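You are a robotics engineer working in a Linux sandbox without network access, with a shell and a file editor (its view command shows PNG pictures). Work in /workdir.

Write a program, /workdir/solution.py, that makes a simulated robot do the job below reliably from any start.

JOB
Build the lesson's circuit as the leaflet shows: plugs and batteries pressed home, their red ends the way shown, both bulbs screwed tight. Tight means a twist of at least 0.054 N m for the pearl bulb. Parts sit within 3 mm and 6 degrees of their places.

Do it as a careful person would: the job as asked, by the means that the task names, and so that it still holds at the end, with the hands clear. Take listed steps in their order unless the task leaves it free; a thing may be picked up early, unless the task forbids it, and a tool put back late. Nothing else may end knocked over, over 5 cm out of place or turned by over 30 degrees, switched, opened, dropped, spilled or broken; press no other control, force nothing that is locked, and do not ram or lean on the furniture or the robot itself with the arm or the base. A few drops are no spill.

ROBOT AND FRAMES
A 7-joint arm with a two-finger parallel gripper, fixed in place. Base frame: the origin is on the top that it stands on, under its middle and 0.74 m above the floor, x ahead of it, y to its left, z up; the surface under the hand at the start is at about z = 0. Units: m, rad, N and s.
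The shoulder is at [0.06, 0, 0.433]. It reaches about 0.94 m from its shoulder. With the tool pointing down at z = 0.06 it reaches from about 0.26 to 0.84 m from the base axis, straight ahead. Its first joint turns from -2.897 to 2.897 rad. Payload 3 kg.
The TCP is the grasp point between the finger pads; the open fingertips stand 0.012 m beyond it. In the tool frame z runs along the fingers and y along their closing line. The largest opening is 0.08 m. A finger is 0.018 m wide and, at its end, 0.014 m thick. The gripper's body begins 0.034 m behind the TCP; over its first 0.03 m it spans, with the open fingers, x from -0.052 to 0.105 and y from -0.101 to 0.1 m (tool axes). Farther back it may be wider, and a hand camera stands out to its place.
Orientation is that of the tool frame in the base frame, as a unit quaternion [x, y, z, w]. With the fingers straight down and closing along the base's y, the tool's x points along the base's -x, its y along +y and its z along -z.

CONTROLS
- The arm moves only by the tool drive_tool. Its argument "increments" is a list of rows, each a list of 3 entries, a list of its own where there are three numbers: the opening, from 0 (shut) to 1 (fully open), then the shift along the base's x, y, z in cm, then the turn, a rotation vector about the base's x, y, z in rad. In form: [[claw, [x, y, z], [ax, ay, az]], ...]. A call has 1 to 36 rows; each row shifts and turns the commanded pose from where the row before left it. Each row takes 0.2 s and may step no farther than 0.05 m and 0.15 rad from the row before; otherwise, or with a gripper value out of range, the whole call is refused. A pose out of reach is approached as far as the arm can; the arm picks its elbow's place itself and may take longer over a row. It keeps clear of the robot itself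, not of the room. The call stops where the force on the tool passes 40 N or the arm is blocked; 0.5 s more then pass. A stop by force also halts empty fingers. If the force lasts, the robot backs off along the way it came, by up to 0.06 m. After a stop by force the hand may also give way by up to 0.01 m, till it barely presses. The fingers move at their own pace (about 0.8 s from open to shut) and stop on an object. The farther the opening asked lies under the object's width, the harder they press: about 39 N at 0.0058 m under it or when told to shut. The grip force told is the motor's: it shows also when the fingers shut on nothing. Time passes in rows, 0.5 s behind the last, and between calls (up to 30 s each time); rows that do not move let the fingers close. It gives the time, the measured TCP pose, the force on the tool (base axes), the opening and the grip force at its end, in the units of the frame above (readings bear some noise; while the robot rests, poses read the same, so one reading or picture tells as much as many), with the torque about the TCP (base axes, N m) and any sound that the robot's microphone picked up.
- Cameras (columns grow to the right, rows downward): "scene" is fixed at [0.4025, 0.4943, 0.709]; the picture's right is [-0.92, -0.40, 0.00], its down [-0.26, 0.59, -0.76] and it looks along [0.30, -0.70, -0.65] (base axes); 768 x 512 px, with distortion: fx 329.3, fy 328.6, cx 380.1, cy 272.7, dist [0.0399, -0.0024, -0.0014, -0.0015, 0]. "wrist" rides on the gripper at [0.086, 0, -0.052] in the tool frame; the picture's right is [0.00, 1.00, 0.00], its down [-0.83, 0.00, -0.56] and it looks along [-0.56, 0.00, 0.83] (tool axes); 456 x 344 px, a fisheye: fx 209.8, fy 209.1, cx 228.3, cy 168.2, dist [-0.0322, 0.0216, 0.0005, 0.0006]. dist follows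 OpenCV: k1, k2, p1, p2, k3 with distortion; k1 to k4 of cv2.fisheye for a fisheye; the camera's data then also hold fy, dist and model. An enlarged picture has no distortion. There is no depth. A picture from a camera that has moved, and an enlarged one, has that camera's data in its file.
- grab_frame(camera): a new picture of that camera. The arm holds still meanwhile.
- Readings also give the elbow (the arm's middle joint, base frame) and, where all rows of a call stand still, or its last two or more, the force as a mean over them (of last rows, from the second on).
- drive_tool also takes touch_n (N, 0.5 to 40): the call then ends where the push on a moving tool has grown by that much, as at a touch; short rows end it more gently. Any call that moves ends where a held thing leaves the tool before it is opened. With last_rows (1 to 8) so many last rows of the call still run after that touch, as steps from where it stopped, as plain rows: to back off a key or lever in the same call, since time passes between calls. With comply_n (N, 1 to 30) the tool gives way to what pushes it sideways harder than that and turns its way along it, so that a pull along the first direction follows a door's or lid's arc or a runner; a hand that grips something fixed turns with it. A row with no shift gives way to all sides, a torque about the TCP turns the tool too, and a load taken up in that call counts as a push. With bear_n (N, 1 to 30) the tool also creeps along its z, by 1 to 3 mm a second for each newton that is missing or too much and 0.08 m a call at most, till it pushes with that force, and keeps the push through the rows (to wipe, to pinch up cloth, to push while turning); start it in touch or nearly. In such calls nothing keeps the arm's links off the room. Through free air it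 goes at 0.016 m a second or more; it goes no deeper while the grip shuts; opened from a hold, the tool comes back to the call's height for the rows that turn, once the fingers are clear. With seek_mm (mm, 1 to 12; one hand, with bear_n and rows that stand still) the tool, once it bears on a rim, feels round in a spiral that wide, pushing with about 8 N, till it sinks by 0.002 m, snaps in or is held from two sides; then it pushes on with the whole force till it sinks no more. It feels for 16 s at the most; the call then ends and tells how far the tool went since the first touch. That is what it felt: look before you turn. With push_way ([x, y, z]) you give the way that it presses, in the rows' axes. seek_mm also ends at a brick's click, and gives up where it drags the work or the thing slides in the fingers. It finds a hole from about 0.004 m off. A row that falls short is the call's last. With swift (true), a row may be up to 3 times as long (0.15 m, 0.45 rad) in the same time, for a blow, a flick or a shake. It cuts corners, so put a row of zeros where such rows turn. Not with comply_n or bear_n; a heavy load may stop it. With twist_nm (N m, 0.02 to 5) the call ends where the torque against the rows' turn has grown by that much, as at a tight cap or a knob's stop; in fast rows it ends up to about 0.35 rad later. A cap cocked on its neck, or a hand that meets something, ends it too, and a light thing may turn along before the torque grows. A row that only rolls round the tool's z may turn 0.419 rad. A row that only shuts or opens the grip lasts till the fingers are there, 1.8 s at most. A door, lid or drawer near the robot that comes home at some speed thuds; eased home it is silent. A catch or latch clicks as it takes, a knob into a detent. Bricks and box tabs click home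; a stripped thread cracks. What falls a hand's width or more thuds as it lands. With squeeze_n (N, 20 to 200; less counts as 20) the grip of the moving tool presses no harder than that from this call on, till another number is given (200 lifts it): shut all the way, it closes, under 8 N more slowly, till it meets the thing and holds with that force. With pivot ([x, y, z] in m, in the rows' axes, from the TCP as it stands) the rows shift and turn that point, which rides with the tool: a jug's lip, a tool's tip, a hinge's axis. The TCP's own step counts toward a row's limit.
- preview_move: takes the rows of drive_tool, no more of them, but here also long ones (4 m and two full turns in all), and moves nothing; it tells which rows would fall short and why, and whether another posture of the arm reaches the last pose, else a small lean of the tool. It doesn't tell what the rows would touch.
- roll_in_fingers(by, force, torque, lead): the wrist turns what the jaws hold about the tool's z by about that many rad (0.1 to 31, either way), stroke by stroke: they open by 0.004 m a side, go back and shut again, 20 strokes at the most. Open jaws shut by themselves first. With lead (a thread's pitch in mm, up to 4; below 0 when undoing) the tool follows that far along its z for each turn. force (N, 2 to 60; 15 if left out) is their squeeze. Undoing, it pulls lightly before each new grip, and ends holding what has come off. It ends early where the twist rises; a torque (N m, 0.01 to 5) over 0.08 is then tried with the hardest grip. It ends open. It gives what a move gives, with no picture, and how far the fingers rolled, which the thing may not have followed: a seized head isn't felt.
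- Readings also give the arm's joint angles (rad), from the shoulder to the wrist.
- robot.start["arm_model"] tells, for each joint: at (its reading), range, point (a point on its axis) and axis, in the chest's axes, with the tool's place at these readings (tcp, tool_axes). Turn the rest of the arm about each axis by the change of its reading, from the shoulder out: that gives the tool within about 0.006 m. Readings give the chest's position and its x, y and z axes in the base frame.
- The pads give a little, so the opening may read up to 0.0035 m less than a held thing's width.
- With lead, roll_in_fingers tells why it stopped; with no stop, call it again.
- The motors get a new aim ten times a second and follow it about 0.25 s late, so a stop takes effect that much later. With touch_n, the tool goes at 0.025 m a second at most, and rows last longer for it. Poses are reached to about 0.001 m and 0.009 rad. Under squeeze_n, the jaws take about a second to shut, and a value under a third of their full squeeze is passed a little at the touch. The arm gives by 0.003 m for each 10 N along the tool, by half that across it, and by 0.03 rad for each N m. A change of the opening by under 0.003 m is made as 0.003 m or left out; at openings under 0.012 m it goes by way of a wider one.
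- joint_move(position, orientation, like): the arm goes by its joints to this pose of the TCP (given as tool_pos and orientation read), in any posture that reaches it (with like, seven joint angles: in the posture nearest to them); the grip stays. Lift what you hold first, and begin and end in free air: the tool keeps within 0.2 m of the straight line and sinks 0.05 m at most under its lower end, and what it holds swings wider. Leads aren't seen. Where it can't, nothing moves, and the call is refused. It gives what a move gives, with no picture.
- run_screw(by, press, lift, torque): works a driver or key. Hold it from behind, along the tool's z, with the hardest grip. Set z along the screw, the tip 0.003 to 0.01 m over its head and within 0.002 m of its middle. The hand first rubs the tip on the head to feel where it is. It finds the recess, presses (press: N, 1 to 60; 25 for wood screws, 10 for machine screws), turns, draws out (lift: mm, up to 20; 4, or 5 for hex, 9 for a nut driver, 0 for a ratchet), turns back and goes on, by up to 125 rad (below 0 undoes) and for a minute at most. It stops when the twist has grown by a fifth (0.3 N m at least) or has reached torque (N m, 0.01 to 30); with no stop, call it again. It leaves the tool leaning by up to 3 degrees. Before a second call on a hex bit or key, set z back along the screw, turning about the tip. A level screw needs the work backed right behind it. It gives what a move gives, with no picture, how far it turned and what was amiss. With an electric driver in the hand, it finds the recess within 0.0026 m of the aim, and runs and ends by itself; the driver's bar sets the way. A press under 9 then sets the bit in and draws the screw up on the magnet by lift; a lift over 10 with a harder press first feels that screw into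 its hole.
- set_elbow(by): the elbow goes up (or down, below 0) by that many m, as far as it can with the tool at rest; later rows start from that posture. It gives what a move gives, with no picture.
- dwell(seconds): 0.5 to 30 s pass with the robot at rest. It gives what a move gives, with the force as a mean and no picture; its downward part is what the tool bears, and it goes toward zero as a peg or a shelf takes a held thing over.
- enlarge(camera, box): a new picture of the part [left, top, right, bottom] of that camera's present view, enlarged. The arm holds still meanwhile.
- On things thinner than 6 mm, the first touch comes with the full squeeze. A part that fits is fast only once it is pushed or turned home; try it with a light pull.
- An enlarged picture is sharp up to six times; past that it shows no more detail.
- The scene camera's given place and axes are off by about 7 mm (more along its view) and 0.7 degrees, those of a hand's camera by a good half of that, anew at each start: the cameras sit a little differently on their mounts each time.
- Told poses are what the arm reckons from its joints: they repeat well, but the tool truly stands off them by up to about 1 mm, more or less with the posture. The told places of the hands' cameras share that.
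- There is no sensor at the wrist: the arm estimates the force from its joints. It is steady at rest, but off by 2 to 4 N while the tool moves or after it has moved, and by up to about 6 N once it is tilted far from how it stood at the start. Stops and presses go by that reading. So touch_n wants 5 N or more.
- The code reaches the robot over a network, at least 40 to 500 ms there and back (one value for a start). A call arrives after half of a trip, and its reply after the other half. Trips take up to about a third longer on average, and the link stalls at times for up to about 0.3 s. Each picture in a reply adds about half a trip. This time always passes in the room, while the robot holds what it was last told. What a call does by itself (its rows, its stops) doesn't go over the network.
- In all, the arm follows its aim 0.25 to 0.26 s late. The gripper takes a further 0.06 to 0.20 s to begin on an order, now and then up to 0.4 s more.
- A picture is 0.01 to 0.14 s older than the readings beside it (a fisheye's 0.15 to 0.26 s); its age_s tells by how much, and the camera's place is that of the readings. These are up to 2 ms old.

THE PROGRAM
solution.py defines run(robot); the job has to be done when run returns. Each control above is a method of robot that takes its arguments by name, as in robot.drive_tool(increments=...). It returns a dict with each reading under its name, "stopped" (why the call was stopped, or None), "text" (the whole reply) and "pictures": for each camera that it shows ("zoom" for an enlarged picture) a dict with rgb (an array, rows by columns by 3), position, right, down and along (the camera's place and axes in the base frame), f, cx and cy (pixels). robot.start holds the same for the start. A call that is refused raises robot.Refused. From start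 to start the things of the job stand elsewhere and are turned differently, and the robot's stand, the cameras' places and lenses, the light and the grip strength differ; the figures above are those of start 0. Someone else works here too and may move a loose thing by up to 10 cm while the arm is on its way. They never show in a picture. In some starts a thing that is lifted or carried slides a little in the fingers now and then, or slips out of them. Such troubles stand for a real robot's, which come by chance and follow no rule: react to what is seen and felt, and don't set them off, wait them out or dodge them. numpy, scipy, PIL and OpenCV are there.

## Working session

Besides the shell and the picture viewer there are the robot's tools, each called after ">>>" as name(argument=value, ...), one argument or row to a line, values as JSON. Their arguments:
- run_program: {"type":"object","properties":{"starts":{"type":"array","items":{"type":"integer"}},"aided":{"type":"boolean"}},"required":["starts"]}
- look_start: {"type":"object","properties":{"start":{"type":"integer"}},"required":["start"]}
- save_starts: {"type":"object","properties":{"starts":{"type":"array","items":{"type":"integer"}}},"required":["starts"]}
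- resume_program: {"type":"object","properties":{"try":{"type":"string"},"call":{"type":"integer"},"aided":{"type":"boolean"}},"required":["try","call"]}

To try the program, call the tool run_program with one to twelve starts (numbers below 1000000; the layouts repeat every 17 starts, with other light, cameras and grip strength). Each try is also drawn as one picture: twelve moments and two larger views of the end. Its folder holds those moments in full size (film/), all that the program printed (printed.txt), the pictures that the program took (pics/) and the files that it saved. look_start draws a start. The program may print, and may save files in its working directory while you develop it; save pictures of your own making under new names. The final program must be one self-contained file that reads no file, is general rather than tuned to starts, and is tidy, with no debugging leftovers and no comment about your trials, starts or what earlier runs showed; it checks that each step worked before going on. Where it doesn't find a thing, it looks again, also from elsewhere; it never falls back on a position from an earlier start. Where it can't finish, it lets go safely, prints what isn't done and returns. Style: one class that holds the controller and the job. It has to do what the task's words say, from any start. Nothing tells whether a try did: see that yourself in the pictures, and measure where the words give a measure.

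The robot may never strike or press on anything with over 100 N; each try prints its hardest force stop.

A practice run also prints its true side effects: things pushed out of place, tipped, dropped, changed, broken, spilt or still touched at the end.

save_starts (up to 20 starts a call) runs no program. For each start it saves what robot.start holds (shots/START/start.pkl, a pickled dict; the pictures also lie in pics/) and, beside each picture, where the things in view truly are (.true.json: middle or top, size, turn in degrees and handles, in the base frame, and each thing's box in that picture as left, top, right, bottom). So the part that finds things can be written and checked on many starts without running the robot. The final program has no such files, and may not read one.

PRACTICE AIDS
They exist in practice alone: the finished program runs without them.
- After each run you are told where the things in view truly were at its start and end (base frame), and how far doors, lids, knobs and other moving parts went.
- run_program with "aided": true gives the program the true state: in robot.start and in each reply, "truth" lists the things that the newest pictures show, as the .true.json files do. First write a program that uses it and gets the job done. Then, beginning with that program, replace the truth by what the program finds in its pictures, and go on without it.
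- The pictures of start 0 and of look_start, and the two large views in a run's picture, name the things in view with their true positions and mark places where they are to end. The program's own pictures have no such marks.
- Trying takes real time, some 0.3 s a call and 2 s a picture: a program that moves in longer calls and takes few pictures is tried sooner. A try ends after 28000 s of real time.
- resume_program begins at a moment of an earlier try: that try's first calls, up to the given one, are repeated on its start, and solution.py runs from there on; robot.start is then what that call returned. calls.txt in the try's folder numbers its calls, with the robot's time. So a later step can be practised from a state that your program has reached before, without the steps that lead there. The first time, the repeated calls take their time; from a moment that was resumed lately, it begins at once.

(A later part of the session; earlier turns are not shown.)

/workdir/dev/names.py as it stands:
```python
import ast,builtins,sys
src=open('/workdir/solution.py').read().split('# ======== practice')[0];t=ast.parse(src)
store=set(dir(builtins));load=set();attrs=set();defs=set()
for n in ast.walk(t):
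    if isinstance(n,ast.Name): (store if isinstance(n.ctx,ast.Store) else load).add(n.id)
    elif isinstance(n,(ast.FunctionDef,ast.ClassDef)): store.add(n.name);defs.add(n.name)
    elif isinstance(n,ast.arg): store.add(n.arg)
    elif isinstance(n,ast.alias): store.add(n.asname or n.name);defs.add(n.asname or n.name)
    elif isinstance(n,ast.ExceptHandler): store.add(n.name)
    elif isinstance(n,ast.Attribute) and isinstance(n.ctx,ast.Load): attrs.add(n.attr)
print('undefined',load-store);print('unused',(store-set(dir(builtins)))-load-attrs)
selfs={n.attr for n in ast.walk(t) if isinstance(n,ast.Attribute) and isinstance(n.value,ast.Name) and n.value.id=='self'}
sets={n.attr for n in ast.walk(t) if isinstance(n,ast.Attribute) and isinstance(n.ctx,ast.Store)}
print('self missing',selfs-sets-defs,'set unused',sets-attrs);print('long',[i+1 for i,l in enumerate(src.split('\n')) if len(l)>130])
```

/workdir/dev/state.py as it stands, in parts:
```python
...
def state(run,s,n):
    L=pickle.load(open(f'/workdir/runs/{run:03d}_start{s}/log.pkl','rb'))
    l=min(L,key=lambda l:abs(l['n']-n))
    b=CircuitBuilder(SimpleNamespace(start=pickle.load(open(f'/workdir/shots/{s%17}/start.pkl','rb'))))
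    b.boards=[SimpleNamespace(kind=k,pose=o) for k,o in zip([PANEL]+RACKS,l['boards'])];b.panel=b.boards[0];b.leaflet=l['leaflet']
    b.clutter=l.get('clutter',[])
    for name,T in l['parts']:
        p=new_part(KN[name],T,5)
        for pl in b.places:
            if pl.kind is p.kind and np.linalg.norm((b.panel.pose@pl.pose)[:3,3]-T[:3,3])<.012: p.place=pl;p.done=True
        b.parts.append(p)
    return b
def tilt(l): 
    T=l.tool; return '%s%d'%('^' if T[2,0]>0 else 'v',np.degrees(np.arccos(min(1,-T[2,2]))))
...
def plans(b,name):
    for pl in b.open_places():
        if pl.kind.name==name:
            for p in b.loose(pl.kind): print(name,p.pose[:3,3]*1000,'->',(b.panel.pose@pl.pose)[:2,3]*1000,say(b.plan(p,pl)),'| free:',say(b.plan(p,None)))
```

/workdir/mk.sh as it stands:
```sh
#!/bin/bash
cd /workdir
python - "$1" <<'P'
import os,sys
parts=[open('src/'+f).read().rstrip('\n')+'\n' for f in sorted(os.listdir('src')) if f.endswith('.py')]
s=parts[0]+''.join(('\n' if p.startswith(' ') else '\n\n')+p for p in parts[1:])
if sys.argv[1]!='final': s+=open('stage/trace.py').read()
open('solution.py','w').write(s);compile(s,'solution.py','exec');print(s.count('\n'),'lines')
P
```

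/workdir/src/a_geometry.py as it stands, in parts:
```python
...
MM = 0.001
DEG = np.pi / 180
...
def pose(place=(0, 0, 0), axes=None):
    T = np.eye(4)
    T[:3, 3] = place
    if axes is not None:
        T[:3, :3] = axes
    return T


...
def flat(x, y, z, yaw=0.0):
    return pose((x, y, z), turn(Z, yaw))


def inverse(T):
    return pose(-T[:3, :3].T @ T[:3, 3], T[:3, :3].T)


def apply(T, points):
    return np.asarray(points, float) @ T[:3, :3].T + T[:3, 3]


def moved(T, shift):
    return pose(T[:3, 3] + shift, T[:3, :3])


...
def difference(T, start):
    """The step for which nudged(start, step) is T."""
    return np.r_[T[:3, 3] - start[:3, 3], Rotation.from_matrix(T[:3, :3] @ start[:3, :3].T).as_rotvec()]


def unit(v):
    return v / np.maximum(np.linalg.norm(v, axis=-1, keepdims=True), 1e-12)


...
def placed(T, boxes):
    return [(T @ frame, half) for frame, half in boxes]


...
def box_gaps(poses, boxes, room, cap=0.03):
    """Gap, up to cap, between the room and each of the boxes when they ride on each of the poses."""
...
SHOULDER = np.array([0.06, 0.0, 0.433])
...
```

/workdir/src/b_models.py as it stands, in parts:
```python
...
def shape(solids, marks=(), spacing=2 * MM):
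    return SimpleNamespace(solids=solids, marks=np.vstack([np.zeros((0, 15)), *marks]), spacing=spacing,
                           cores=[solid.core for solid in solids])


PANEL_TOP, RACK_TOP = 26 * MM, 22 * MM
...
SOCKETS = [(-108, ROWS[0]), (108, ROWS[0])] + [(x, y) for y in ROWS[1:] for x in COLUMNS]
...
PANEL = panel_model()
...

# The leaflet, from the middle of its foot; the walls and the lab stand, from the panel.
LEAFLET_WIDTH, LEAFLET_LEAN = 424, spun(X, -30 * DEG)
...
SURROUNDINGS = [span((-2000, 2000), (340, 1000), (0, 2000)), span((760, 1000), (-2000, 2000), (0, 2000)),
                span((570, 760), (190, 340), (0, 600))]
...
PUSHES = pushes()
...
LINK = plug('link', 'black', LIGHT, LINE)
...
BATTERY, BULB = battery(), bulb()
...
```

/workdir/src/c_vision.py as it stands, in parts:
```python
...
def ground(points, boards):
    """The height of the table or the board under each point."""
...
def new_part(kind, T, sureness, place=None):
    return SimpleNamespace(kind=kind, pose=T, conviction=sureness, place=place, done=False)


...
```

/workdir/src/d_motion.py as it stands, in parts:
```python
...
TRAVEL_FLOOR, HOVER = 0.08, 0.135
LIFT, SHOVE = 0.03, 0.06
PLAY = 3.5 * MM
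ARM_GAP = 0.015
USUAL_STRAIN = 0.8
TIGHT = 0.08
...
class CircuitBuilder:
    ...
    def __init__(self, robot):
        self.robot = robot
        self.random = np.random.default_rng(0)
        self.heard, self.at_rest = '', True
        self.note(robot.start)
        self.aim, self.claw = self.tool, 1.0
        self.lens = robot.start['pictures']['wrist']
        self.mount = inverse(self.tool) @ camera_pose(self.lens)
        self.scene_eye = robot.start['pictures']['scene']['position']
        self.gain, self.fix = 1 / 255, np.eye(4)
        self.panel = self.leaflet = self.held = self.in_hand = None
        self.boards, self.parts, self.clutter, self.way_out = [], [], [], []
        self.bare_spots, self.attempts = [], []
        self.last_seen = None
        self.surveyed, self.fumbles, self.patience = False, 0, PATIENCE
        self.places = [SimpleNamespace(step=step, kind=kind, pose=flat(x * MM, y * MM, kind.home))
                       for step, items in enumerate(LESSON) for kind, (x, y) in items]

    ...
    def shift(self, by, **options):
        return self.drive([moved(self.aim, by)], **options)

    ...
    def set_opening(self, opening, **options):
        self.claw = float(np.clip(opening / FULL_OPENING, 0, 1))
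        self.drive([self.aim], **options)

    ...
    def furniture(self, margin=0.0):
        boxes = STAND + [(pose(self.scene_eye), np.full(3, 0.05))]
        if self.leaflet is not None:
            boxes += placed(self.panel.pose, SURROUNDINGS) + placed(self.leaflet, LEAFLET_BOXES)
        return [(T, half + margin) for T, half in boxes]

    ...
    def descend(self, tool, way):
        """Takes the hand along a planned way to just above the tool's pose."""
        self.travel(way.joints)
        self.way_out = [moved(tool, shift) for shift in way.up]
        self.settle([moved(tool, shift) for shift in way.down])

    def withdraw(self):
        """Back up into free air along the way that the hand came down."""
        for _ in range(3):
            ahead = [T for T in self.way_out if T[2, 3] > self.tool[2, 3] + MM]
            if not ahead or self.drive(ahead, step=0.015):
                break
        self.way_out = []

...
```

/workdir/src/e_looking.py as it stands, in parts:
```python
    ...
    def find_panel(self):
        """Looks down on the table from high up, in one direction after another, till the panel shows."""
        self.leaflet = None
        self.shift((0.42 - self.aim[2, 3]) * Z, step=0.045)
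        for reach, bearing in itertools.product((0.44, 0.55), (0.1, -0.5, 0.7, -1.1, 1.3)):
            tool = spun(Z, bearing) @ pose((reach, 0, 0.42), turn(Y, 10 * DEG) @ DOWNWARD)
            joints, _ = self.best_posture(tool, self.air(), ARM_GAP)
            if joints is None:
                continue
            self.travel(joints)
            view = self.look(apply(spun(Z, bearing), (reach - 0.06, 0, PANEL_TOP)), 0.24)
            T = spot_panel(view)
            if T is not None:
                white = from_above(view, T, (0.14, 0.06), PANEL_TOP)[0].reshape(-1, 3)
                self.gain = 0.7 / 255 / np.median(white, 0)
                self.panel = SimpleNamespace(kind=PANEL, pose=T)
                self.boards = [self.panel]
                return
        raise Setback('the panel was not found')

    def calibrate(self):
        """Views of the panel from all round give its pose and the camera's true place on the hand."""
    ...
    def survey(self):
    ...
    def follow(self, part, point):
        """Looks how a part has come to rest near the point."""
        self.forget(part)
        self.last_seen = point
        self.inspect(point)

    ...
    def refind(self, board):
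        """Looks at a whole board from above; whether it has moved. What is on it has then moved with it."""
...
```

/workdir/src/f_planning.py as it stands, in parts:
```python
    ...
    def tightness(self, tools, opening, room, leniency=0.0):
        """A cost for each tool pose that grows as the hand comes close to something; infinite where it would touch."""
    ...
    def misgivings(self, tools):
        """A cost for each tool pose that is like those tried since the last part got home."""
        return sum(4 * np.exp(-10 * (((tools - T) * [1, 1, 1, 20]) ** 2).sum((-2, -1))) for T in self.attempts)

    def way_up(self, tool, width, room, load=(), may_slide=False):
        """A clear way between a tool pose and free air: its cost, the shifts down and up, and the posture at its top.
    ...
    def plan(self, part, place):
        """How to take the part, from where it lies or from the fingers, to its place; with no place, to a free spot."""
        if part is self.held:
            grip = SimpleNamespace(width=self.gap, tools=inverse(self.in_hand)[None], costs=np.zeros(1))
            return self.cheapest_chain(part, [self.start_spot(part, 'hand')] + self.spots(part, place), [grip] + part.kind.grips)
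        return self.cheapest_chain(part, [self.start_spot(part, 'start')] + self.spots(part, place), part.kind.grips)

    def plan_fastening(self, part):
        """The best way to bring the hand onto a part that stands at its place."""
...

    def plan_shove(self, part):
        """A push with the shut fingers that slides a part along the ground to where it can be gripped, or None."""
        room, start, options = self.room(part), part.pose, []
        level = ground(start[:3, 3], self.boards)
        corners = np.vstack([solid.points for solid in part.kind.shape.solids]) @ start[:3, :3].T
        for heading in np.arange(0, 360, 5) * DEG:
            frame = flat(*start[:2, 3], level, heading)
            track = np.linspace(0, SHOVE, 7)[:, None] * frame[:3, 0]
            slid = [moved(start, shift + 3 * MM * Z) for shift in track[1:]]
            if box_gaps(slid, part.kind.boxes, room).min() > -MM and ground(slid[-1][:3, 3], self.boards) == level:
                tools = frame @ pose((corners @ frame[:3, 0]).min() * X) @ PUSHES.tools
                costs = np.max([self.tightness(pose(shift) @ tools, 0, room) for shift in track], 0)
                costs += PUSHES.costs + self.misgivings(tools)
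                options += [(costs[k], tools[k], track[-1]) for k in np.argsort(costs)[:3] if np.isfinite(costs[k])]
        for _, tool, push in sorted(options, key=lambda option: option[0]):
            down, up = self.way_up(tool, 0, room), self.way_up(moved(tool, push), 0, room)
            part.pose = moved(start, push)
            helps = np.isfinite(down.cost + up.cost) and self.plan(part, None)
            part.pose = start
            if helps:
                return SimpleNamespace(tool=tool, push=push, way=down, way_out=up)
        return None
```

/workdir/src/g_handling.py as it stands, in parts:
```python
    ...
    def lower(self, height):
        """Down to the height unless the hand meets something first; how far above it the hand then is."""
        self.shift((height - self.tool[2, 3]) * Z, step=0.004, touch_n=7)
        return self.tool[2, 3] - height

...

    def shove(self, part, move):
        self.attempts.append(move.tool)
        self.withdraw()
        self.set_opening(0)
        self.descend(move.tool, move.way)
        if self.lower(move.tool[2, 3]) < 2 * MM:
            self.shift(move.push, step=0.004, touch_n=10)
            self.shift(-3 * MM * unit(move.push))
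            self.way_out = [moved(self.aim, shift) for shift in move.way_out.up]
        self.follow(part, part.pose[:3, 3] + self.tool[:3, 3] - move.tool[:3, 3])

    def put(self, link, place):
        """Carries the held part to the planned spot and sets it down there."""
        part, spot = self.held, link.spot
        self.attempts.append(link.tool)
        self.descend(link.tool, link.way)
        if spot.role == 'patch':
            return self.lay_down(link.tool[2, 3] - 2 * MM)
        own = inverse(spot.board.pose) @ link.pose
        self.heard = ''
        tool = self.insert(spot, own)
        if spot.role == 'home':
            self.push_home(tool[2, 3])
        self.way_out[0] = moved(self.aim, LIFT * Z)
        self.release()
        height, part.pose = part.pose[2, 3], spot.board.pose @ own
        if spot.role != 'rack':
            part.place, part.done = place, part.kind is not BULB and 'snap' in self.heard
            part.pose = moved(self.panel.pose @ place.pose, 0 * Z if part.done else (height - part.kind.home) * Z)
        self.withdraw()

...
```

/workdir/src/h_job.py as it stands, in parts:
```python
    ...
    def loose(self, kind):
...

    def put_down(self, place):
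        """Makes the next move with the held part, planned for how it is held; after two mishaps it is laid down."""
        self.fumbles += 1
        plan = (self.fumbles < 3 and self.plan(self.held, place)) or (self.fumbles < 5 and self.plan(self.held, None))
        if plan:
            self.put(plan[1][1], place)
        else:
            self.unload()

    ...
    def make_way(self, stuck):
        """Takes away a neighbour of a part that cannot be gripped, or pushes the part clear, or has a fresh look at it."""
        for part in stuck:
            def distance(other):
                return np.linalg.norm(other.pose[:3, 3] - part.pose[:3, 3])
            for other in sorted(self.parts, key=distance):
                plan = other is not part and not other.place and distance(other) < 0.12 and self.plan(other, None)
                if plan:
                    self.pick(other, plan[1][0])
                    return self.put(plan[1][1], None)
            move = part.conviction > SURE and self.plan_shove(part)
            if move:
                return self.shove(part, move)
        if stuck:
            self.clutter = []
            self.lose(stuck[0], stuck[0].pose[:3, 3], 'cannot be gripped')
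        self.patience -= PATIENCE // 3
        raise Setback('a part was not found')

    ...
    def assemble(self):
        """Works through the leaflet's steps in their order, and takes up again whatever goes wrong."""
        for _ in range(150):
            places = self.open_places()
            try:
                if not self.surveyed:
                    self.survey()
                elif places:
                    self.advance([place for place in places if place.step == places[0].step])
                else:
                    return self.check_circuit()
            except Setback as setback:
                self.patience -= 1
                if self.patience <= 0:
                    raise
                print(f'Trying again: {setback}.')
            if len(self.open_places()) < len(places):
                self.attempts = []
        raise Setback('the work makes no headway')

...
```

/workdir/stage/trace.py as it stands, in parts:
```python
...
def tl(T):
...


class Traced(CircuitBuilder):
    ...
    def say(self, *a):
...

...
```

```bash
cd /workdir && python - <<'E'
import re
def sub(p,a,b,n=1):
    s=open(p).read(); assert a in s,(p,a); open(p,'w').write(s.replace(a,b,n))
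p='src/f_planning.py'
s=open(p).read()
i=s.index("    def plan_shove(self, part):")
s=s[:i]+'''    def plan_push(self, frame, length, room):
        """A way for the shut fingers to push along the frame's x from its origin, or None."""
        tools, push = frame @ PUSHES.tools, length * frame[:3, 0]
        costs = np.max([self.tightness(pose(share * push) @ tools, 0, room) for share in np.linspace(0, 1, 7)], 0)
        costs += PUSHES.costs + self.misgivings(tools)
        for k in np.argsort(costs)[:min(np.isfinite(costs).sum(), 4)]:
            down, up = self.way_up(tools[k], 0, room), self.way_up(moved(tools[k], push), 0, room)
            if np.isfinite(down.cost + up.cost):
                return SimpleNamespace(cost=costs[k], tool=tools[k], push=push, way=down, way_out=up)
        return None

    def plan_shove(self, part):
        """A push that slides a part along the ground to where it can be gripped, or None."""
        room, start, moves = self.room(part), part.pose, []
        level = ground(start[:3, 3], self.boards)
        corners = np.vstack([solid.points for solid in part.kind.shape.solids]) @ start[:3, :3].T
        for heading in np.arange(0, 360, 5) * DEG:
            frame = flat(*start[:2, 3], level, heading)
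            slid = [moved(start, length * frame[:3, 0] + 3 * MM * Z) for length in np.linspace(0.01, SHOVE, 6)]
            if box_gaps(slid, part.kind.boxes, room).min() > -MM and ground(slid[-1][:3, 3], self.boards) == level:
                moves.append(self.plan_push(frame @ pose((corners @ frame[:3, 0]).min() * X), SHOVE, room))
        for move in sorted(filter(None, moves), key=lambda move: move.cost):
            part.pose = moved(start, move.push)
            helps = self.plan(part, None)
            part.pose = start
            if helps:
                return move
        return None

    def plan_slide(self):
        """A push that slides the panel back a little if a socket is too close to the trunk for the hand, else None.

        The fingers push a battery holder on that socket's side, which also turns the panel the right way.
        """
        sockets = apply(self.panel.pose, np.c_[SOCKETS, np.zeros(len(SOCKETS))] * MM)
        distances = np.hypot(*(sockets - SHOULDER)[:, :2].T)
        side, room = np.sign(SOCKETS[distances.argmin()][0]), self.room(self.panel)
        post = flat(side * 53 * MM, 77 * MM, PANEL_TOP, np.pi / 2)
        for length in np.arange(min(ELBOW_ROOM - distances.min(), 0.04), 0.008, -0.004):
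            slid = self.panel.pose @ post @ flat(length, 0, 6 * MM, side * length * PANEL_SWERVE) @ inverse(post)
            if box_gaps([slid], PANEL.boxes[:1], room).min() > 2 * MM:
                return self.plan_push(self.panel.pose @ post, length + 4 * MM, room)
        return None
'''
open(p,'w').write(s)
p='src/g_handling.py'
s=open(p).read()
i=s.index("    def shove(self, part, move):"); j=s.index("    def put(self, link, place):")
s=s[:i]+'''    def shove(self, move, force):
        """Makes a planned push with the shut fingers, with no more than about that force; how far they went."""
        self.attempts.append(move.tool)
        self.withdraw()
        self.set_opening(0)
        self.descend(move.tool, move.way)
        if self.lower(move.tool[2, 3]) < 2 * MM:
            self.shift(move.push, step=0.004, touch_n=force)
            self.shift(-3 * MM * unit(move.push))
            self.way_out = [moved(self.aim, shift) for shift in move.way_out.up]
        return self.tool[:3, 3] - move.tool[:3, 3]

'''+s[j:]
open(p,'w').write(s)
sub('src/h_job.py',"                return self.shove(part, move)","                return self.follow(part, part.pose[:3, 3] + self.shove(move, 10))")
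sub('src/h_job.py','''                    self.survey()
''','''                    self.survey()
                    self.give_room()
''')
sub('src/h_job.py','''    def put_down(self, place):''','''    def give_room(self):
        """Makes sure that the hand can get at all the sockets."""
        move = self.plan_slide()
        if move:
            self.shove(move, 25)
            self.refind(self.panel)
            self.calibrate()

    def put_down(self, place):''')
sub('src/d_motion.py',"LIFT, SHOVE = 0.03, 0.06\n","LIFT, SHOVE = 0.03, 0.06\nELBOW_ROOM = 0.155  # How far a socket should be from the trunk's axis.\nPANEL_SWERVE = 2.8  # How much the panel turns, in rad a metre, when it is pushed at an outer post.\n")
sub('src/d_motion.py',"self.panel = self.leaflet = self.held","self.panel = self.bench = self.leaflet = self.held")
sub('src/d_motion.py',"placed(self.panel.pose, SURROUNDINGS)","placed(self.bench, SURROUNDINGS)")
sub('src/e_looking.py',"                self.boards = [self.panel]\n","                self.boards, self.bench = [self.panel], T\n")
sub('src/b_models.py',"the walls and the lab stand, from the panel.","the walls and the lab stand, from where the panel stood at first.")
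sub('dev/state.py',"b.leaflet=l['leaflet']","b.leaflet=l['leaflet'];b.bench=L[12]['boards'][0]")
sub('stage/trace.py','''    def shove(self, part, move):
        self.say('SHOVE', part.kind.name, move.tool[:3, 3] * 1000, move.push * 1000)
        super().shove(part, move)
''','''    def shove(self, move, force):
        self.say('SHOVE', tl(move.tool), move.tool[:3, 3] * 1000, move.push * 1000)
        went = super().shove(move, force)
        self.say('   went', went * 1000)
        return went
''')
E
cd dev && cat > t44.py <<'E'
from state import *
for s in (4,3):
    b=state(17,s,150); print(s,b.plan_slide())
b=state(17,10,150); m=b.plan_slide(); print(tilt(m),m.tool[:3,3],m.push*1000)
length=np.linalg.norm(m.push)-.004
b=state(17,10,913); old=b.panel.pose.copy(); post=flat(53*MM,77*MM,0,np.pi/2); new=old@post@flat(length,0,0,length*PANEL_SWERVE)@inverse(post)
print(difference(new,old))
for p in b.parts:
    if p.place: p.pose=new@inverse(old)@p.pose
b.panel.pose=new
plans(b,'link')
pl=b.places[10]; p=new_part(LINK,moved(b.panel.pose@pl.pose,.006*Z),5,pl); b.parts.append(p)
l=b.plan_fastening(p); print('   press',tilt(l),l.way.cost,apply(inverse(p.pose)@l.tool,[[9*MM,0,.012],[-9*MM,0,.012]])*1000)
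b=state(17,6,899); t=time.time(); m=b.plan_shove(b.loose(BULB)[0]); print(tilt(m),m.tool[:3,3],m.push,m.way.cost,time.time()-t)
E
OMP_NUM_THREADS=1 python t44.py
```

```text
4 None
3 None
v0 [0.32 0.04 0.04] [43.73 -4.86  0.  ]
[ 0.03 -0.01  0.    0.    0.    0.11]
link [295.18 536.76  10.76] -> [211.04  -0.17] 9.8 w54v29 ra^59 w54v9 hov9 | free: 3.8 w54v0 pav0
   press v14 2.062596626795267 [[ -0.     1.22  10.71]
 [ -0.   -16.16  15.37]]
v19 [ 0.19 -0.11  0.02] [ 0.06 -0.01  0.  ] 3.468686870315583 21.48615026473999
```

```bash
cd /workdir && ./mk.sh final && cd dev && python names.py; cd .. && ./mk.sh
```

```text
1836 lines
undefined set()
unused {None, 'run', '_', '__init__'}
self missing set() set unused set()
long [1435]
2002 lines
```

>>> run_program(
  starts=[2,6,8,9,10,12,13,14,15,16],
  aided=true,
)

```text
start 2: the program ran to its end; ended at 2547 s after 1295 calls; force stops 3, the hardest at 40 N; side effects: none; picture: runs/024_start2/film.png
truly, at the start (base frame, m): circuit panel middle [0.293, 0.258, 0.021], turned -91.0 degrees; push switch plug middle [0.3, 0.494, 0.029], turned -90.0 degrees; fuse plug middle [0.236, 0.586, 0.025], turned -90.0 degrees; link plug middle [0.193, 0.69, 0.011], turned -22.0 degrees; white lamp plug middle [0.148, -0.164, 0.011], turned 147.0 degrees; yellow lamp plug middle [0.173, 0.006, 0.03], turned -90.0 degrees; resistor plug middle [0.074, 0.577, 0.011], turned -55.0 degrees; diode plug middle [0.236, 0.494, 0.03], turned -90.0 degrees; link plug middle [0.294, 0.68, 0.011], turned -52.0 degrees; resistor plug middle [0.379, 0.68, 0.011], turned 24.0 degrees; buzzer plug middle [0.236, 0.006, 0.028], turned -90.0 degrees; link plug middle [0.363, 0.586, 0.025], turned -90.0 degrees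; pearl bulb middle [0.235, -0.155, 0.007], turned -80.0 degrees; pearl bulb middle [0.309, -0.151, 0.007], turned 91.0 degrees; battery middle [0.3, -0.086, 0.029], turned -90.0 degrees; battery middle [0.363, -0.04, 0.029], turned -90.0 degrees
truly, at the end (base frame, m): circuit panel middle [0.293, 0.243, 0.021], turned -92.0 degrees; push switch plug middle [0.383, 0.348, 0.034], turned -92.0 degrees; fuse plug middle [0.377, 0.132, 0.029], turned 88.0 degrees; link plug middle [0.261, 0.155, 0.029], turned 88.0 degrees; white lamp plug middle [0.322, 0.242, 0.034], turned -92.0 degrees; yellow lamp plug middle [0.319, 0.154, 0.034], turned 88.0 degrees; resistor plug middle [0.267, 0.332, 0.029], turned 88.0 degrees; diode plug middle [0.264, 0.244, 0.035], turned -92.0 degrees; link plug middle [0.203, 0.157, 0.029], turned -92.0 degrees; resistor plug middle [0.209, 0.333, 0.029], turned 88.0 degrees; buzzer plug middle [0.206, 0.245, 0.032], turned -92.0 degrees; link plug middle [0.325, 0.33, 0.029], turned -92.0 degrees; pearl bulb middle [0.322, 0.242, 0.062], turned 180.0 degrees; pearl bulb middle [0.428, 0.246, 0.007], turned 178.0 degrees; battery middle [0.363, -0.04, 0.029], turned -90.0 degrees; circuit leaflet middle [0.531, 0.252, 0.133], turned -91.0 degrees
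Trying again: the link slipped out of the fingers.
Trying again: the white lamp does not go into its holes.
Trying again: a board has moved.
Trying again: the link did not let the fingers past.
Trying again: a move was stopped: the held thing left the tool; the commanded pose is now the measured one.
Trying again: the bulb slipped out of the fingers.
Trying again: the bulb cannot be gripped.
Trying again: the bulb cannot be gripped.
Trying again: the bulb cannot be gripped.
Trying again: the bulb cannot be gripped.
Trying again: the bulb cannot be gripped.
Trying again: the bulb cannot be gripped.
Trying again: the bulb cannot be gripped.
Trying again: the bulb cannot be gripped.
Trying again: the bulb cannot be gripped.
Trying again: the bulb cannot be gripped.
Trying again: the bulb cannot be gripped.
Trying again: the bulb cannot be gripped.
Trying again: the bulb cannot be gripped.
Trying again: the bulb cannot be gripped.
Trying again: the bulb cannot be gripped.
Trying again: the bulb cannot be gripped.
Trying again: the bulb cannot be gripped.
Trying again: the bulb cannot be gripped.
Trying again: the bulb cannot be gripped.
Trying again: the bulb cannot be gripped.
Trying again: the bulb cannot be gripped.
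Trying again: the bulb cannot be gripped.
Trying again: the bulb cannot be gripped.
Giving up: the bulb cannot be gripped.
Not done: the bulb of step 5.
Not done: the battery of step 6.
Not done: the battery of step 6.
END calls 1295 pics 282 clock 2547 cpu 781 open 3

start 6: the program ran to its end; ended at 1644 s after 925 calls; force stops 0; side effects: none; picture: runs/024_start6/film.png
truly, at the start (base frame, m): circuit panel middle [0.275, 0.298, 0.021], turned -87.0 degrees; push switch plug middle [0.35, 0.544, 0.029], turned -90.0 degrees; fuse plug middle [0.267, 0.732, 0.011], turned -95.0 degrees; link plug middle [0.223, 0.544, 0.025], turned -90.0 degrees; white lamp plug middle [0.34, 0.047, 0.03], turned -94.0 degrees; yellow lamp plug middle [0.214, 0.056, 0.03], turned -94.0 degrees; resistor plug middle [0.441, 0.691, 0.024], turned -6.0 degrees; diode plug middle [0.286, 0.544, 0.03], turned -90.0 degrees; link plug middle [0.358, 0.741, 0.011], turned 65.0 degrees; resistor plug middle [0.413, 0.544, 0.025], turned -90.0 degrees; buzzer plug middle [0.268, -0.128, 0.011], turned 84.0 degrees; link plug middle [0.183, 0.735, 0.011], turned 1.0 degrees; pearl bulb middle [0.298, -0.111, 0.007], turned -126.0 degrees; battery middle [0.334, -0.045, 0.029], turned -94.0 degrees; battery middle [0.4, -0.003, 0.029], turned -94.0 degrees; circuit leaflet middle [0.574, 0.31, 0.133], turned -90.0 degrees
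truly, at the end (base frame, m): circuit panel middle [0.275, 0.299, 0.021], turned -87.0 degrees; push switch plug middle [0.357, 0.411, 0.033], turned -87.0 degrees; fuse plug middle [0.367, 0.195, 0.029], turned -87.0 degrees; link plug middle [0.3, 0.388, 0.029], turned -87.0 degrees; white lamp plug middle [0.304, 0.3, 0.034], turned -87.0 degrees; yellow lamp plug middle [0.308, 0.212, 0.034], turned -87.0 degrees; resistor plug middle [0.184, 0.383, 0.029], turned 93.0 degrees; diode plug middle [0.246, 0.297, 0.034], turned -87.0 degrees; link plug middle [0.192, 0.206, 0.029], turned -87.0 degrees; resistor plug middle [0.242, 0.385, 0.029], turned -87.0 degrees; buzzer plug middle [0.188, 0.295, 0.033], turned -87.0 degrees; link plug middle [0.25, 0.209, 0.029], turned -87.0 degrees; pearl bulb middle [0.304, 0.3, 0.062], turned -124.0 degrees; pearl bulb middle [0.308, 0.212, 0.062], turned 80.0 degrees; battery middle [0.364, 0.269, 0.038], turned -87.0 degrees; battery middle [0.36, 0.337, 0.038], turned -87.0 degrees
Trying again: the resistor is not where it was.
END calls 925 pics 157 clock 1644 cpu 349 open 0

start 8: the program ran to its end; ended at 1730 s after 906 calls; force stops 0; side effects: none; picture: runs/024_start8/film.png
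truly, at the start (base frame, m): circuit panel middle [0.434, 0.006, 0.021], turned -135.0 degrees; push switch plug middle [0.632, 0.137, 0.029], turned -135.0 degrees; fuse plug middle [0.729, 0.299, 0.011], turned -37.0 degrees; link plug middle [0.678, 0.379, 0.011], turned -111.0 degrees; white lamp plug middle [0.287, -0.208, 0.03], turned -135.0 degrees; yellow lamp plug middle [0.197, -0.118, 0.03], turned -135.0 degrees; resistor plug middle [0.607, 0.292, 0.025], turned -135.0 degrees; diode plug middle [0.587, 0.182, 0.03], turned -135.0 degrees; link plug middle [0.697, 0.202, 0.025], turned -135.0 degrees; resistor plug middle [0.677, 0.093, 0.025], turned -135.0 degrees; link plug middle [0.811, 0.224, 0.011], turned 82.0 degrees; pearl bulb middle [0.21, -0.38, 0.007], turned -153.0 degrees; pearl bulb middle [0.158, -0.318, 0.007], turned -143.0 degrees; battery middle [0.222, -0.273, 0.029], turned -135.0 degrees; battery middle [0.299, -0.285, 0.029], turned -135.0 degrees; circuit leaflet middle [0.564, -0.24, 0.133], turned -136.0 degrees
truly, at the end (base frame, m): circuit panel middle [0.434, 0.005, 0.021], turned -135.0 degrees; push switch plug middle [0.572, 0.019, 0.033], turned 45.0 degrees; fuse plug middle [0.418, -0.132, 0.029], turned -135.0 degrees; link plug middle [0.351, -0.036, 0.029], turned 45.0 degrees; white lamp plug middle [0.454, -0.015, 0.034], turned -135.0 degrees; yellow lamp plug middle [0.391, -0.077, 0.034], turned -135.0 degrees; resistor plug middle [0.476, 0.088, 0.029], turned 45.0 degrees; diode plug middle [0.413, 0.026, 0.035], turned -135.0 degrees; link plug middle [0.517, 0.047, 0.029], turned 45.0 degrees; resistor plug middle [0.435, 0.129, 0.029], turned 45.0 degrees; buzzer plug middle [0.373, 0.067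, 0.032], turned -135.0 degrees; link plug middle [0.31, 0.006, 0.029], turned -135.0 degrees; pearl bulb middle [0.391, -0.077, 0.062], turned 11.0 degrees; pearl bulb middle [0.454, -0.016, 0.062], turned -174.0 degrees; battery middle [0.519, -0.033, 0.038], turned -135.0 degrees; battery middle [0.47, -0.08, 0.038], turned -135.0 degrees
Trying again: the fuse did not let the fingers past.
END calls 906 pics 155 clock 1730 cpu 409 open 0

start 9: the program ran to its end; ended at 2174 s after 974 calls; force stops 1, the hardest at 40 N; side effects: none; picture: runs/024_start9/film.png
truly, at the start (base frame, m): circuit panel middle [0.294, 0.257, 0.021], turned -88.0 degrees; push switch plug middle [0.3, 0.494, 0.029], turned -90.0 degrees; fuse plug middle [0.332, 0.695, 0.011], turned 1.0 degrees; link plug middle [0.173, 0.494, 0.025], turned -90.0 degrees; white lamp plug middle [0.3, 0.006, 0.03], turned -90.0 degrees; yellow lamp plug middle [0.173, 0.006, 0.03], turned -90.0 degrees; resistor plug middle [0.247, 0.682, 0.011], turned -136.0 degrees; diode plug middle [0.236, 0.494, 0.03], turned -90.0 degrees; link plug middle [0.169, 0.694, 0.018], turned -1.0 degrees; resistor plug middle [0.363, 0.494, 0.025], turned -90.0 degrees; buzzer plug middle [0.149, -0.186, 0.011], turned -91.0 degrees; link plug middle [0.462, 0.589, 0.011], turned 130.0 degrees; pearl bulb middle [0.391, -0.167, 0.007], turned -92.0 degrees; pearl bulb middle [0.274, -0.162, 0.007], turned -79.0 degrees; battery middle [0.3, -0.086, 0.029], turned -90.0 degrees; battery middle [0.363, -0.04, 0.029], turned -90.0 degrees
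truly, at the end (base frame, m): circuit panel middle [0.294, 0.257, 0.021], turned -88.0 degrees; push switch plug middle [0.377, 0.368, 0.033], turned -88.0 degrees; fuse plug middle [0.385, 0.152, 0.029], turned -88.0 degrees; link plug middle [0.32, 0.346, 0.029], turned 92.0 degrees; white lamp plug middle [0.323, 0.258, 0.034], turned 92.0 degrees; yellow lamp plug middle [0.327, 0.17, 0.035], turned 92.0 degrees; resistor plug middle [0.204, 0.342, 0.029], turned 92.0 degrees; diode plug middle [0.265, 0.256, 0.034], turned -88.0 degrees; link plug middle [0.211, 0.166, 0.029], turned -88.0 degrees; resistor plug middle [0.262, 0.344, 0.029], turned 92.0 degrees; buzzer plug middle [0.207, 0.254, 0.032], turned -88.0 degrees; link plug middle [0.269, 0.168, 0.029], turned -88.0 degrees; pearl bulb middle [0.323, 0.258, 0.062], turned 55.0 degrees; pearl bulb middle [0.327, 0.17, 0.063], turned 12.0 degrees; battery middle [0.383, 0.226, 0.038], turned -88.0 degrees; battery middle [0.38, 0.294, 0.038], turned -88.0 degrees
END calls 974 pics 160 clock 2173 cpu 404 open 0

start 10: the program ran to its end; ended at 2268 s after 1038 calls; force stops 0; side effects: none; picture: runs/024_start10/film.png
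truly, at the start (base frame, m): circuit panel middle [0.264, 0.101, 0.021], turned -96.0 degrees; push switch plug middle [0.3, 0.344, 0.029], turned -90.0 degrees; fuse plug middle [0.229, 0.534, 0.011], turned -85.0 degrees; link plug middle [0.153, 0.533, 0.011], turned 3.0 degrees; white lamp plug middle [0.3, -0.144, 0.03], turned -90.0 degrees; yellow lamp plug middle [0.173, -0.144, 0.03], turned -90.0 degrees; resistor plug middle [0.173, 0.436, 0.025], turned -90.0 degrees; diode plug middle [0.236, 0.344, 0.03], turned -90.0 degrees; link plug middle [0.294, 0.53, 0.011], turned 178.0 degrees; resistor plug middle [0.363, 0.344, 0.025], turned -90.0 degrees; buzzer plug middle [0.236, -0.144, 0.028], turned -90.0 degrees; link plug middle [0.387, 0.533, 0.011], turned -21.0 degrees; pearl bulb middle [0.138, -0.3, 0.007], turned 30.0 degrees; battery middle [0.3, -0.236, 0.029], turned -90.0 degrees; battery middle [0.363, -0.19, 0.029], turned -90.0 degrees; circuit leaflet middle [0.524, 0.104, 0.133], turned -91.0 degrees
truly, at the end (base frame, m): circuit panel middle [0.275, 0.099, 0.021], turned -95.0 degrees; push switch plug middle [0.371, 0.199, 0.034], turned -95.0 degrees; fuse plug middle [0.352, -0.016, 0.029], turned -95.0 degrees; link plug middle [0.312, 0.184, 0.029], turned 85.0 degrees; white lamp plug middle [0.304, 0.097, 0.034], turned -95.0 degrees; yellow lamp plug middle [0.296, 0.009, 0.034], turned -95.0 degrees; resistor plug middle [0.196, 0.195, 0.029], turned -95.0 degrees; diode plug middle [0.246, 0.102, 0.034], turned -95.0 degrees; link plug middle [0.181, 0.019, 0.029], turned -95.0 degrees; resistor plug middle [0.254, 0.19, 0.029], turned 85.0 degrees; buzzer plug middle [0.188, 0.107, 0.033], turned -95.0 degrees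; link plug middle [0.238, 0.014, 0.029], turned 85.0 degrees; pearl bulb middle [0.304, 0.097, 0.062], turned 127.0 degrees; pearl bulb middle [0.296, 0.009, 0.062], turned 94.0 degrees; battery middle [0.359, 0.058, 0.038], turned -95.0 degrees; battery middle [0.365, 0.125, 0.038], turned -95.0 degrees
Trying again: joint_move was refused: it found no way there; nothing moved.
Trying again: the link did not snap in.
Trying again: the link did not snap in.
END calls 1038 pics 178 clock 2267 cpu 462 open 0

start 12: the program ran to its end; ended at 1908 s after 1065 calls; force stops 0; side effects: none; picture: runs/024_start12/film.png
truly, at the start (base frame, m): circuit panel middle [0.288, 0.249, 0.021], turned -86.0 degrees; push switch plug middle [0.3, 0.494, 0.029], turned -90.0 degrees; fuse plug middle [0.307, 0.699, 0.011], turned -3.0 degrees; link plug middle [0.444, 0.49, 0.011], turned -100.0 degrees; white lamp plug middle [0.301, -0.013, 0.03], turned -94.0 degrees; yellow lamp plug middle [0.175, -0.004, 0.03], turned -94.0 degrees; resistor plug middle [0.144, 0.682, 0.011], turned -162.0 degrees; diode plug middle [0.215, 0.669, 0.011], turned 175.0 degrees; link plug middle [0.3, 0.586, 0.025], turned -90.0 degrees; resistor plug middle [0.363, 0.494, 0.025], turned -90.0 degrees; buzzer plug middle [0.158, -0.199, 0.011], turned 10.0 degrees; link plug middle [0.39, 0.673, 0.011], turned -32.0 degrees; pearl bulb middle [0.315, -0.174, 0.007], turned -6.0 degrees; pearl bulb middle [0.231, -0.1, 0.027], turned 176.0 degrees; battery middle [0.295, -0.104, 0.029], turned -94.0 degrees; battery middle [0.361, -0.063, 0.029], turned -94.0 degrees
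truly, at the end (base frame, m): circuit panel middle [0.288, 0.249, 0.021], turned -86.0 degrees; push switch plug middle [0.366, 0.363, 0.033], turned 94.0 degrees; fuse plug middle [0.383, 0.148, 0.029], turned -86.0 degrees; link plug middle [0.208, 0.154, 0.029], turned 94.0 degrees; white lamp plug middle [0.317, 0.251, 0.034], turned 94.0 degrees; yellow lamp plug middle [0.323, 0.163, 0.034], turned 94.0 degrees; resistor plug middle [0.194, 0.33, 0.029], turned 94.0 degrees; diode plug middle [0.259, 0.247, 0.035], turned -86.0 degrees; link plug middle [0.31, 0.339, 0.029], turned 94.0 degrees; resistor plug middle [0.252, 0.334, 0.029], turned -86.0 degrees; buzzer plug middle [0.201, 0.242, 0.033], turned -86.0 degrees; link plug middle [0.265, 0.159, 0.029], turned 94.0 degrees; pearl bulb middle [0.323, 0.163, 0.062], turned 121.0 degrees; pearl bulb middle [0.317, 0.251, 0.062], turned 94.0 degrees; battery middle [0.377, 0.222, 0.038], turned -85.0 degrees; battery middle [0.372, 0.289, 0.038], turned -86.0 degrees
END calls 1065 pics 188 clock 1908 cpu 415 open 0

start 13: the program ran to its end; ended at 1850 s after 850 calls; force stops 1, the hardest at 41 N; side effects: none; picture: runs/024_start13/film.png
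truly, at the start (base frame, m): circuit panel middle [0.344, 0.21, 0.021], turned -89.0 degrees; push switch plug middle [0.35, 0.444, 0.029], turned -90.0 degrees; fuse plug middle [0.292, 0.619, 0.011], turned -178.0 degrees; link plug middle [0.223, 0.444, 0.025], turned -90.0 degrees; white lamp plug middle [0.303, -0.227, 0.011], turned -101.0 degrees; yellow lamp plug middle [0.223, -0.04, 0.03], turned -88.0 degrees; resistor plug middle [0.199, 0.628, 0.011], turned -22.0 degrees; diode plug middle [0.286, 0.444, 0.03], turned -90.0 degrees; link plug middle [0.459, 0.63, 0.011], turned -137.0 degrees; resistor plug middle [0.432, 0.429, 0.025], turned -165.0 degrees; buzzer plug middle [0.286, -0.038, 0.028], turned -88.0 degrees; link plug middle [0.413, 0.536, 0.025], turned -90.0 degrees; pearl bulb middle [0.193, -0.225, 0.007], turned -149.0 degrees; pearl bulb middle [0.365, -0.252, 0.007], turned -147.0 degrees; battery middle [0.353, -0.127, 0.029], turned -88.0 degrees; battery middle [0.415, -0.078, 0.029], turned -88.0 degrees
truly, at the end (base frame, m): circuit panel middle [0.344, 0.21, 0.021], turned -89.0 degrees; push switch plug middle [0.429, 0.32, 0.033], turned -89.0 degrees; fuse plug middle [0.434, 0.104, 0.029], turned -89.0 degrees; link plug middle [0.371, 0.299, 0.029], turned 91.0 degrees; white lamp plug middle [0.373, 0.211, 0.034], turned 91.0 degrees; yellow lamp plug middle [0.376, 0.123, 0.034], turned 91.0 degrees; resistor plug middle [0.255, 0.296, 0.029], turned 91.0 degrees; diode plug middle [0.315, 0.209, 0.034], turned -89.0 degrees; link plug middle [0.26, 0.12, 0.029], turned -89.0 degrees; resistor plug middle [0.313, 0.297, 0.029], turned 91.0 degrees; buzzer plug middle [0.257, 0.208, 0.033], turned -89.0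 degrees; link plug middle [0.318, 0.121, 0.029], turned -89.0 degrees; pearl bulb middle [0.376, 0.122, 0.062], turned 111.0 degrees; pearl bulb middle [0.373, 0.211, 0.062], turned 48.0 degrees; battery middle [0.432, 0.178, 0.038], turned -89.0 degrees; battery middle [0.431, 0.246, 0.038], turned -89.0 degrees
Trying again: the white lamp does not go into its holes.
END calls 850 pics 148 clock 1849 cpu 297 open 0

start 14: the program ran to its end; ended at 1795 s after 941 calls; force stops 0; side effects: none; picture: runs/024_start14/film.png
truly, at the start (base frame, m): circuit panel middle [0.364, -0.08, 0.021], turned -140.0 degrees; push switch plug middle [0.561, 0.066, 0.029], turned -135.0 degrees; fuse plug middle [0.619, 0.284, 0.011], turned -50.0 degrees; link plug middle [0.472, 0.156, 0.025], turned -135.0 degrees; white lamp plug middle [0.04, -0.393, 0.011], turned -52.0 degrees; yellow lamp plug middle [0.127, -0.189, 0.03], turned -135.0 degrees; resistor plug middle [0.537, 0.221, 0.025], turned -135.0 degrees; diode plug middle [0.516, 0.112, 0.03], turned -135.0 degrees; link plug middle [0.749, 0.145, 0.011], turned 125.0 degrees; resistor plug middle [0.606, 0.022, 0.025], turned -135.0 degrees; buzzer plug middle [0.171, -0.233, 0.028], turned -135.0 degrees; link plug middle [0.668, 0.204, 0.011], turned -171.0 degrees; pearl bulb middle [0.014, -0.31, 0.007], turned -165.0 degrees; pearl bulb middle [0.017, -0.331, 0.007], turned 100.0 degrees; battery middle [0.151, -0.344, 0.029], turned -135.0 degrees; battery middle [0.228, -0.356, 0.029], turned -135.0 degrees
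truly, at the end (base frame, m): circuit panel middle [0.364, -0.08, 0.021], turned -140.0 degrees; push switch plug middle [0.502, -0.076, 0.033], turned -140.0 degrees; fuse plug middle [0.338, -0.216, 0.029], turned 40.0 degrees; link plug middle [0.45, -0.045, 0.029], turned 40.0 degrees; white lamp plug middle [0.383, -0.102, 0.034], turned -140.0 degrees; yellow lamp plug middle [0.316, -0.159, 0.034], turned -140.0 degrees; resistor plug middle [0.375, 0.044, 0.029], turned -140.0 degrees; diode plug middle [0.345, -0.058, 0.034], turned -140.0 degrees; link plug middle [0.278, -0.115, 0.029], turned -140.0 degrees; resistor plug middle [0.412, -0.001, 0.029], turned 40.0 degrees; buzzer plug middle [0.307, -0.013, 0.032], turned -140.0 degrees; link plug middle [0.24, -0.07, 0.029], turned 40.0 degrees; pearl bulb middle [0.316, -0.159, 0.062], turned 77.0 degrees; pearl bulb middle [0.383, -0.102, 0.062], turned -116.0 degrees; battery middle [0.446, -0.124, 0.038], turned -140.0 degrees; battery middle [0.394, -0.168, 0.038], turned -139.0 degrees
Trying again: the link is not where it was.
END calls 941 pics 162 clock 1794 cpu 374 open 0

start 15: the program ran to its end; ended at 1753 s after 914 calls; force stops 0; side effects: none; picture: runs/024_start15/film.png
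truly, at the start (base frame, m): circuit panel middle [0.373, -0.073, 0.021], turned -135.0 degrees; push switch plug middle [0.561, 0.066, 0.029], turned -135.0 degrees; fuse plug middle [0.581, 0.177, 0.025], turned -135.0 degrees; link plug middle [0.472, 0.156, 0.025], turned -135.0 degrees; white lamp plug middle [0.216, -0.279, 0.03], turned -135.0 degrees; yellow lamp plug middle [0.127, -0.189, 0.03], turned -135.0 degrees; resistor plug middle [0.652, 0.239, 0.011], turned 85.0 degrees; diode plug middle [0.516, 0.112, 0.03], turned -135.0 degrees; link plug middle [0.626, 0.132, 0.025], turned -135.0 degrees; resistor plug middle [0.72, 0.161, 0.011], turned 134.0 degrees; buzzer plug middle [0.127, -0.457, 0.011], turned 166.0 degrees; link plug middle [0.689, -0.014, 0.011], turned -162.0 degrees; pearl bulb middle [0.082, -0.365, 0.007], turned 39.0 degrees; battery middle [0.151, -0.344, 0.029], turned -135.0 degrees; battery middle [0.228, -0.356, 0.029], turned -135.0 degrees; circuit leaflet middle [0.537, -0.286, 0.133], turned -134.0 degrees
truly, at the end (base frame, m): circuit panel middle [0.373, -0.073, 0.021], turned -135.0 degrees; push switch plug middle [0.511, -0.059, 0.033], turned -135.0 degrees; fuse plug middle [0.357, -0.21, 0.029], turned 45.0 degrees; link plug middle [0.456, -0.031, 0.029], turned -135.0 degrees; white lamp plug middle [0.393, -0.093, 0.034], turned -135.0 degrees; yellow lamp plug middle [0.33, -0.155, 0.034], turned -135.0 degrees; resistor plug middle [0.374, 0.051, 0.029], turned 45.0 degrees; diode plug middle [0.352, -0.052, 0.035], turned -135.0 degrees; link plug middle [0.29, -0.114, 0.03], turned -135.0 degrees; resistor plug middle [0.415, 0.01, 0.029], turned 45.0 degrees; buzzer plug middle [0.312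, -0.011, 0.033], turned -135.0 degrees; link plug middle [0.249, -0.073, 0.029], turned 45.0 degrees; pearl bulb middle [0.393, -0.093, 0.062], turned 132.0 degrees; pearl bulb middle [0.33, -0.155, 0.062], turned 72.0 degrees; battery middle [0.458, -0.111, 0.038], turned -135.0 degrees; battery middle [0.41, -0.159, 0.038], turned -135.0 degrees
END calls 914 pics 170 clock 1753 cpu 446 open 0

start 16: the program ran to its end; ended at 2119 s after 1002 calls; force stops 1, the hardest at 40 N; side effects: none; picture: runs/024_start16/film.png
truly, at the start (base frame, m): circuit panel middle [0.338, 0.293, 0.021], turned -92.0 degrees; push switch plug middle [0.343, 0.541, 0.029], turned -89.0 degrees; fuse plug middle [0.493, 0.602, 0.011], turned 104.0 degrees; link plug middle [0.285, 0.718, 0.011], turned 162.0 degrees; white lamp plug middle [0.35, 0.056, 0.03], turned -90.0 degrees; yellow lamp plug middle [0.223, 0.056, 0.03], turned -90.0 degrees; resistor plug middle [0.214, 0.708, 0.011], turned -8.0 degrees; diode plug middle [0.279, 0.541, 0.03], turned -89.0 degrees; link plug middle [0.423, 0.728, 0.011], turned -177.0 degrees; resistor plug middle [0.406, 0.542, 0.025], turned -89.0 degrees; buzzer plug middle [0.328, -0.135, 0.011], turned 31.0 degrees; link plug middle [0.405, 0.634, 0.025], turned -89.0 degrees; pearl bulb middle [0.219, -0.14, 0.007], turned 58.0 degrees; pearl bulb middle [0.286, -0.036, 0.027], turned -180.0 degrees; battery middle [0.35, -0.036, 0.029], turned -90.0 degrees; battery middle [0.413, 0.01, 0.029], turned -90.0 degrees
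truly, at the end (base frame, m): circuit panel middle [0.338, 0.293, 0.021], turned -92.0 degrees; push switch plug middle [0.428, 0.398, 0.033], turned -92.0 degrees; fuse plug middle [0.421, 0.182, 0.029], turned 88.0 degrees; link plug middle [0.306, 0.206, 0.029], turned 88.0 degrees; white lamp plug middle [0.367, 0.292, 0.034], turned 88.0 degrees; yellow lamp plug middle [0.364, 0.204, 0.034], turned 88.0 degrees; resistor plug middle [0.253, 0.383, 0.029], turned -92.0 degrees; diode plug middle [0.309, 0.294, 0.034], turned -92.0 degrees; link plug middle [0.248, 0.207, 0.029], turned 88.0 degrees; resistor plug middle [0.311, 0.382, 0.029], turned -92.0 degrees; buzzer plug middle [0.251, 0.295, 0.032], turned -92.0 degrees; link plug middle [0.369, 0.38, 0.029], turned 88.0 degrees; pearl bulb middle [0.364, 0.204, 0.062], turned 90.0 degrees; pearl bulb middle [0.367, 0.292, 0.062], turned 111.0 degrees; battery middle [0.426, 0.324, 0.038], turned -92.0 degrees; battery middle [0.424, 0.256, 0.038], turned -92.0 degrees
Trying again: the resistor slipped out of the fingers.
Trying again: the link was not caught.
END calls 1002 pics 176 clock 2118 cpu 318 open 0
```

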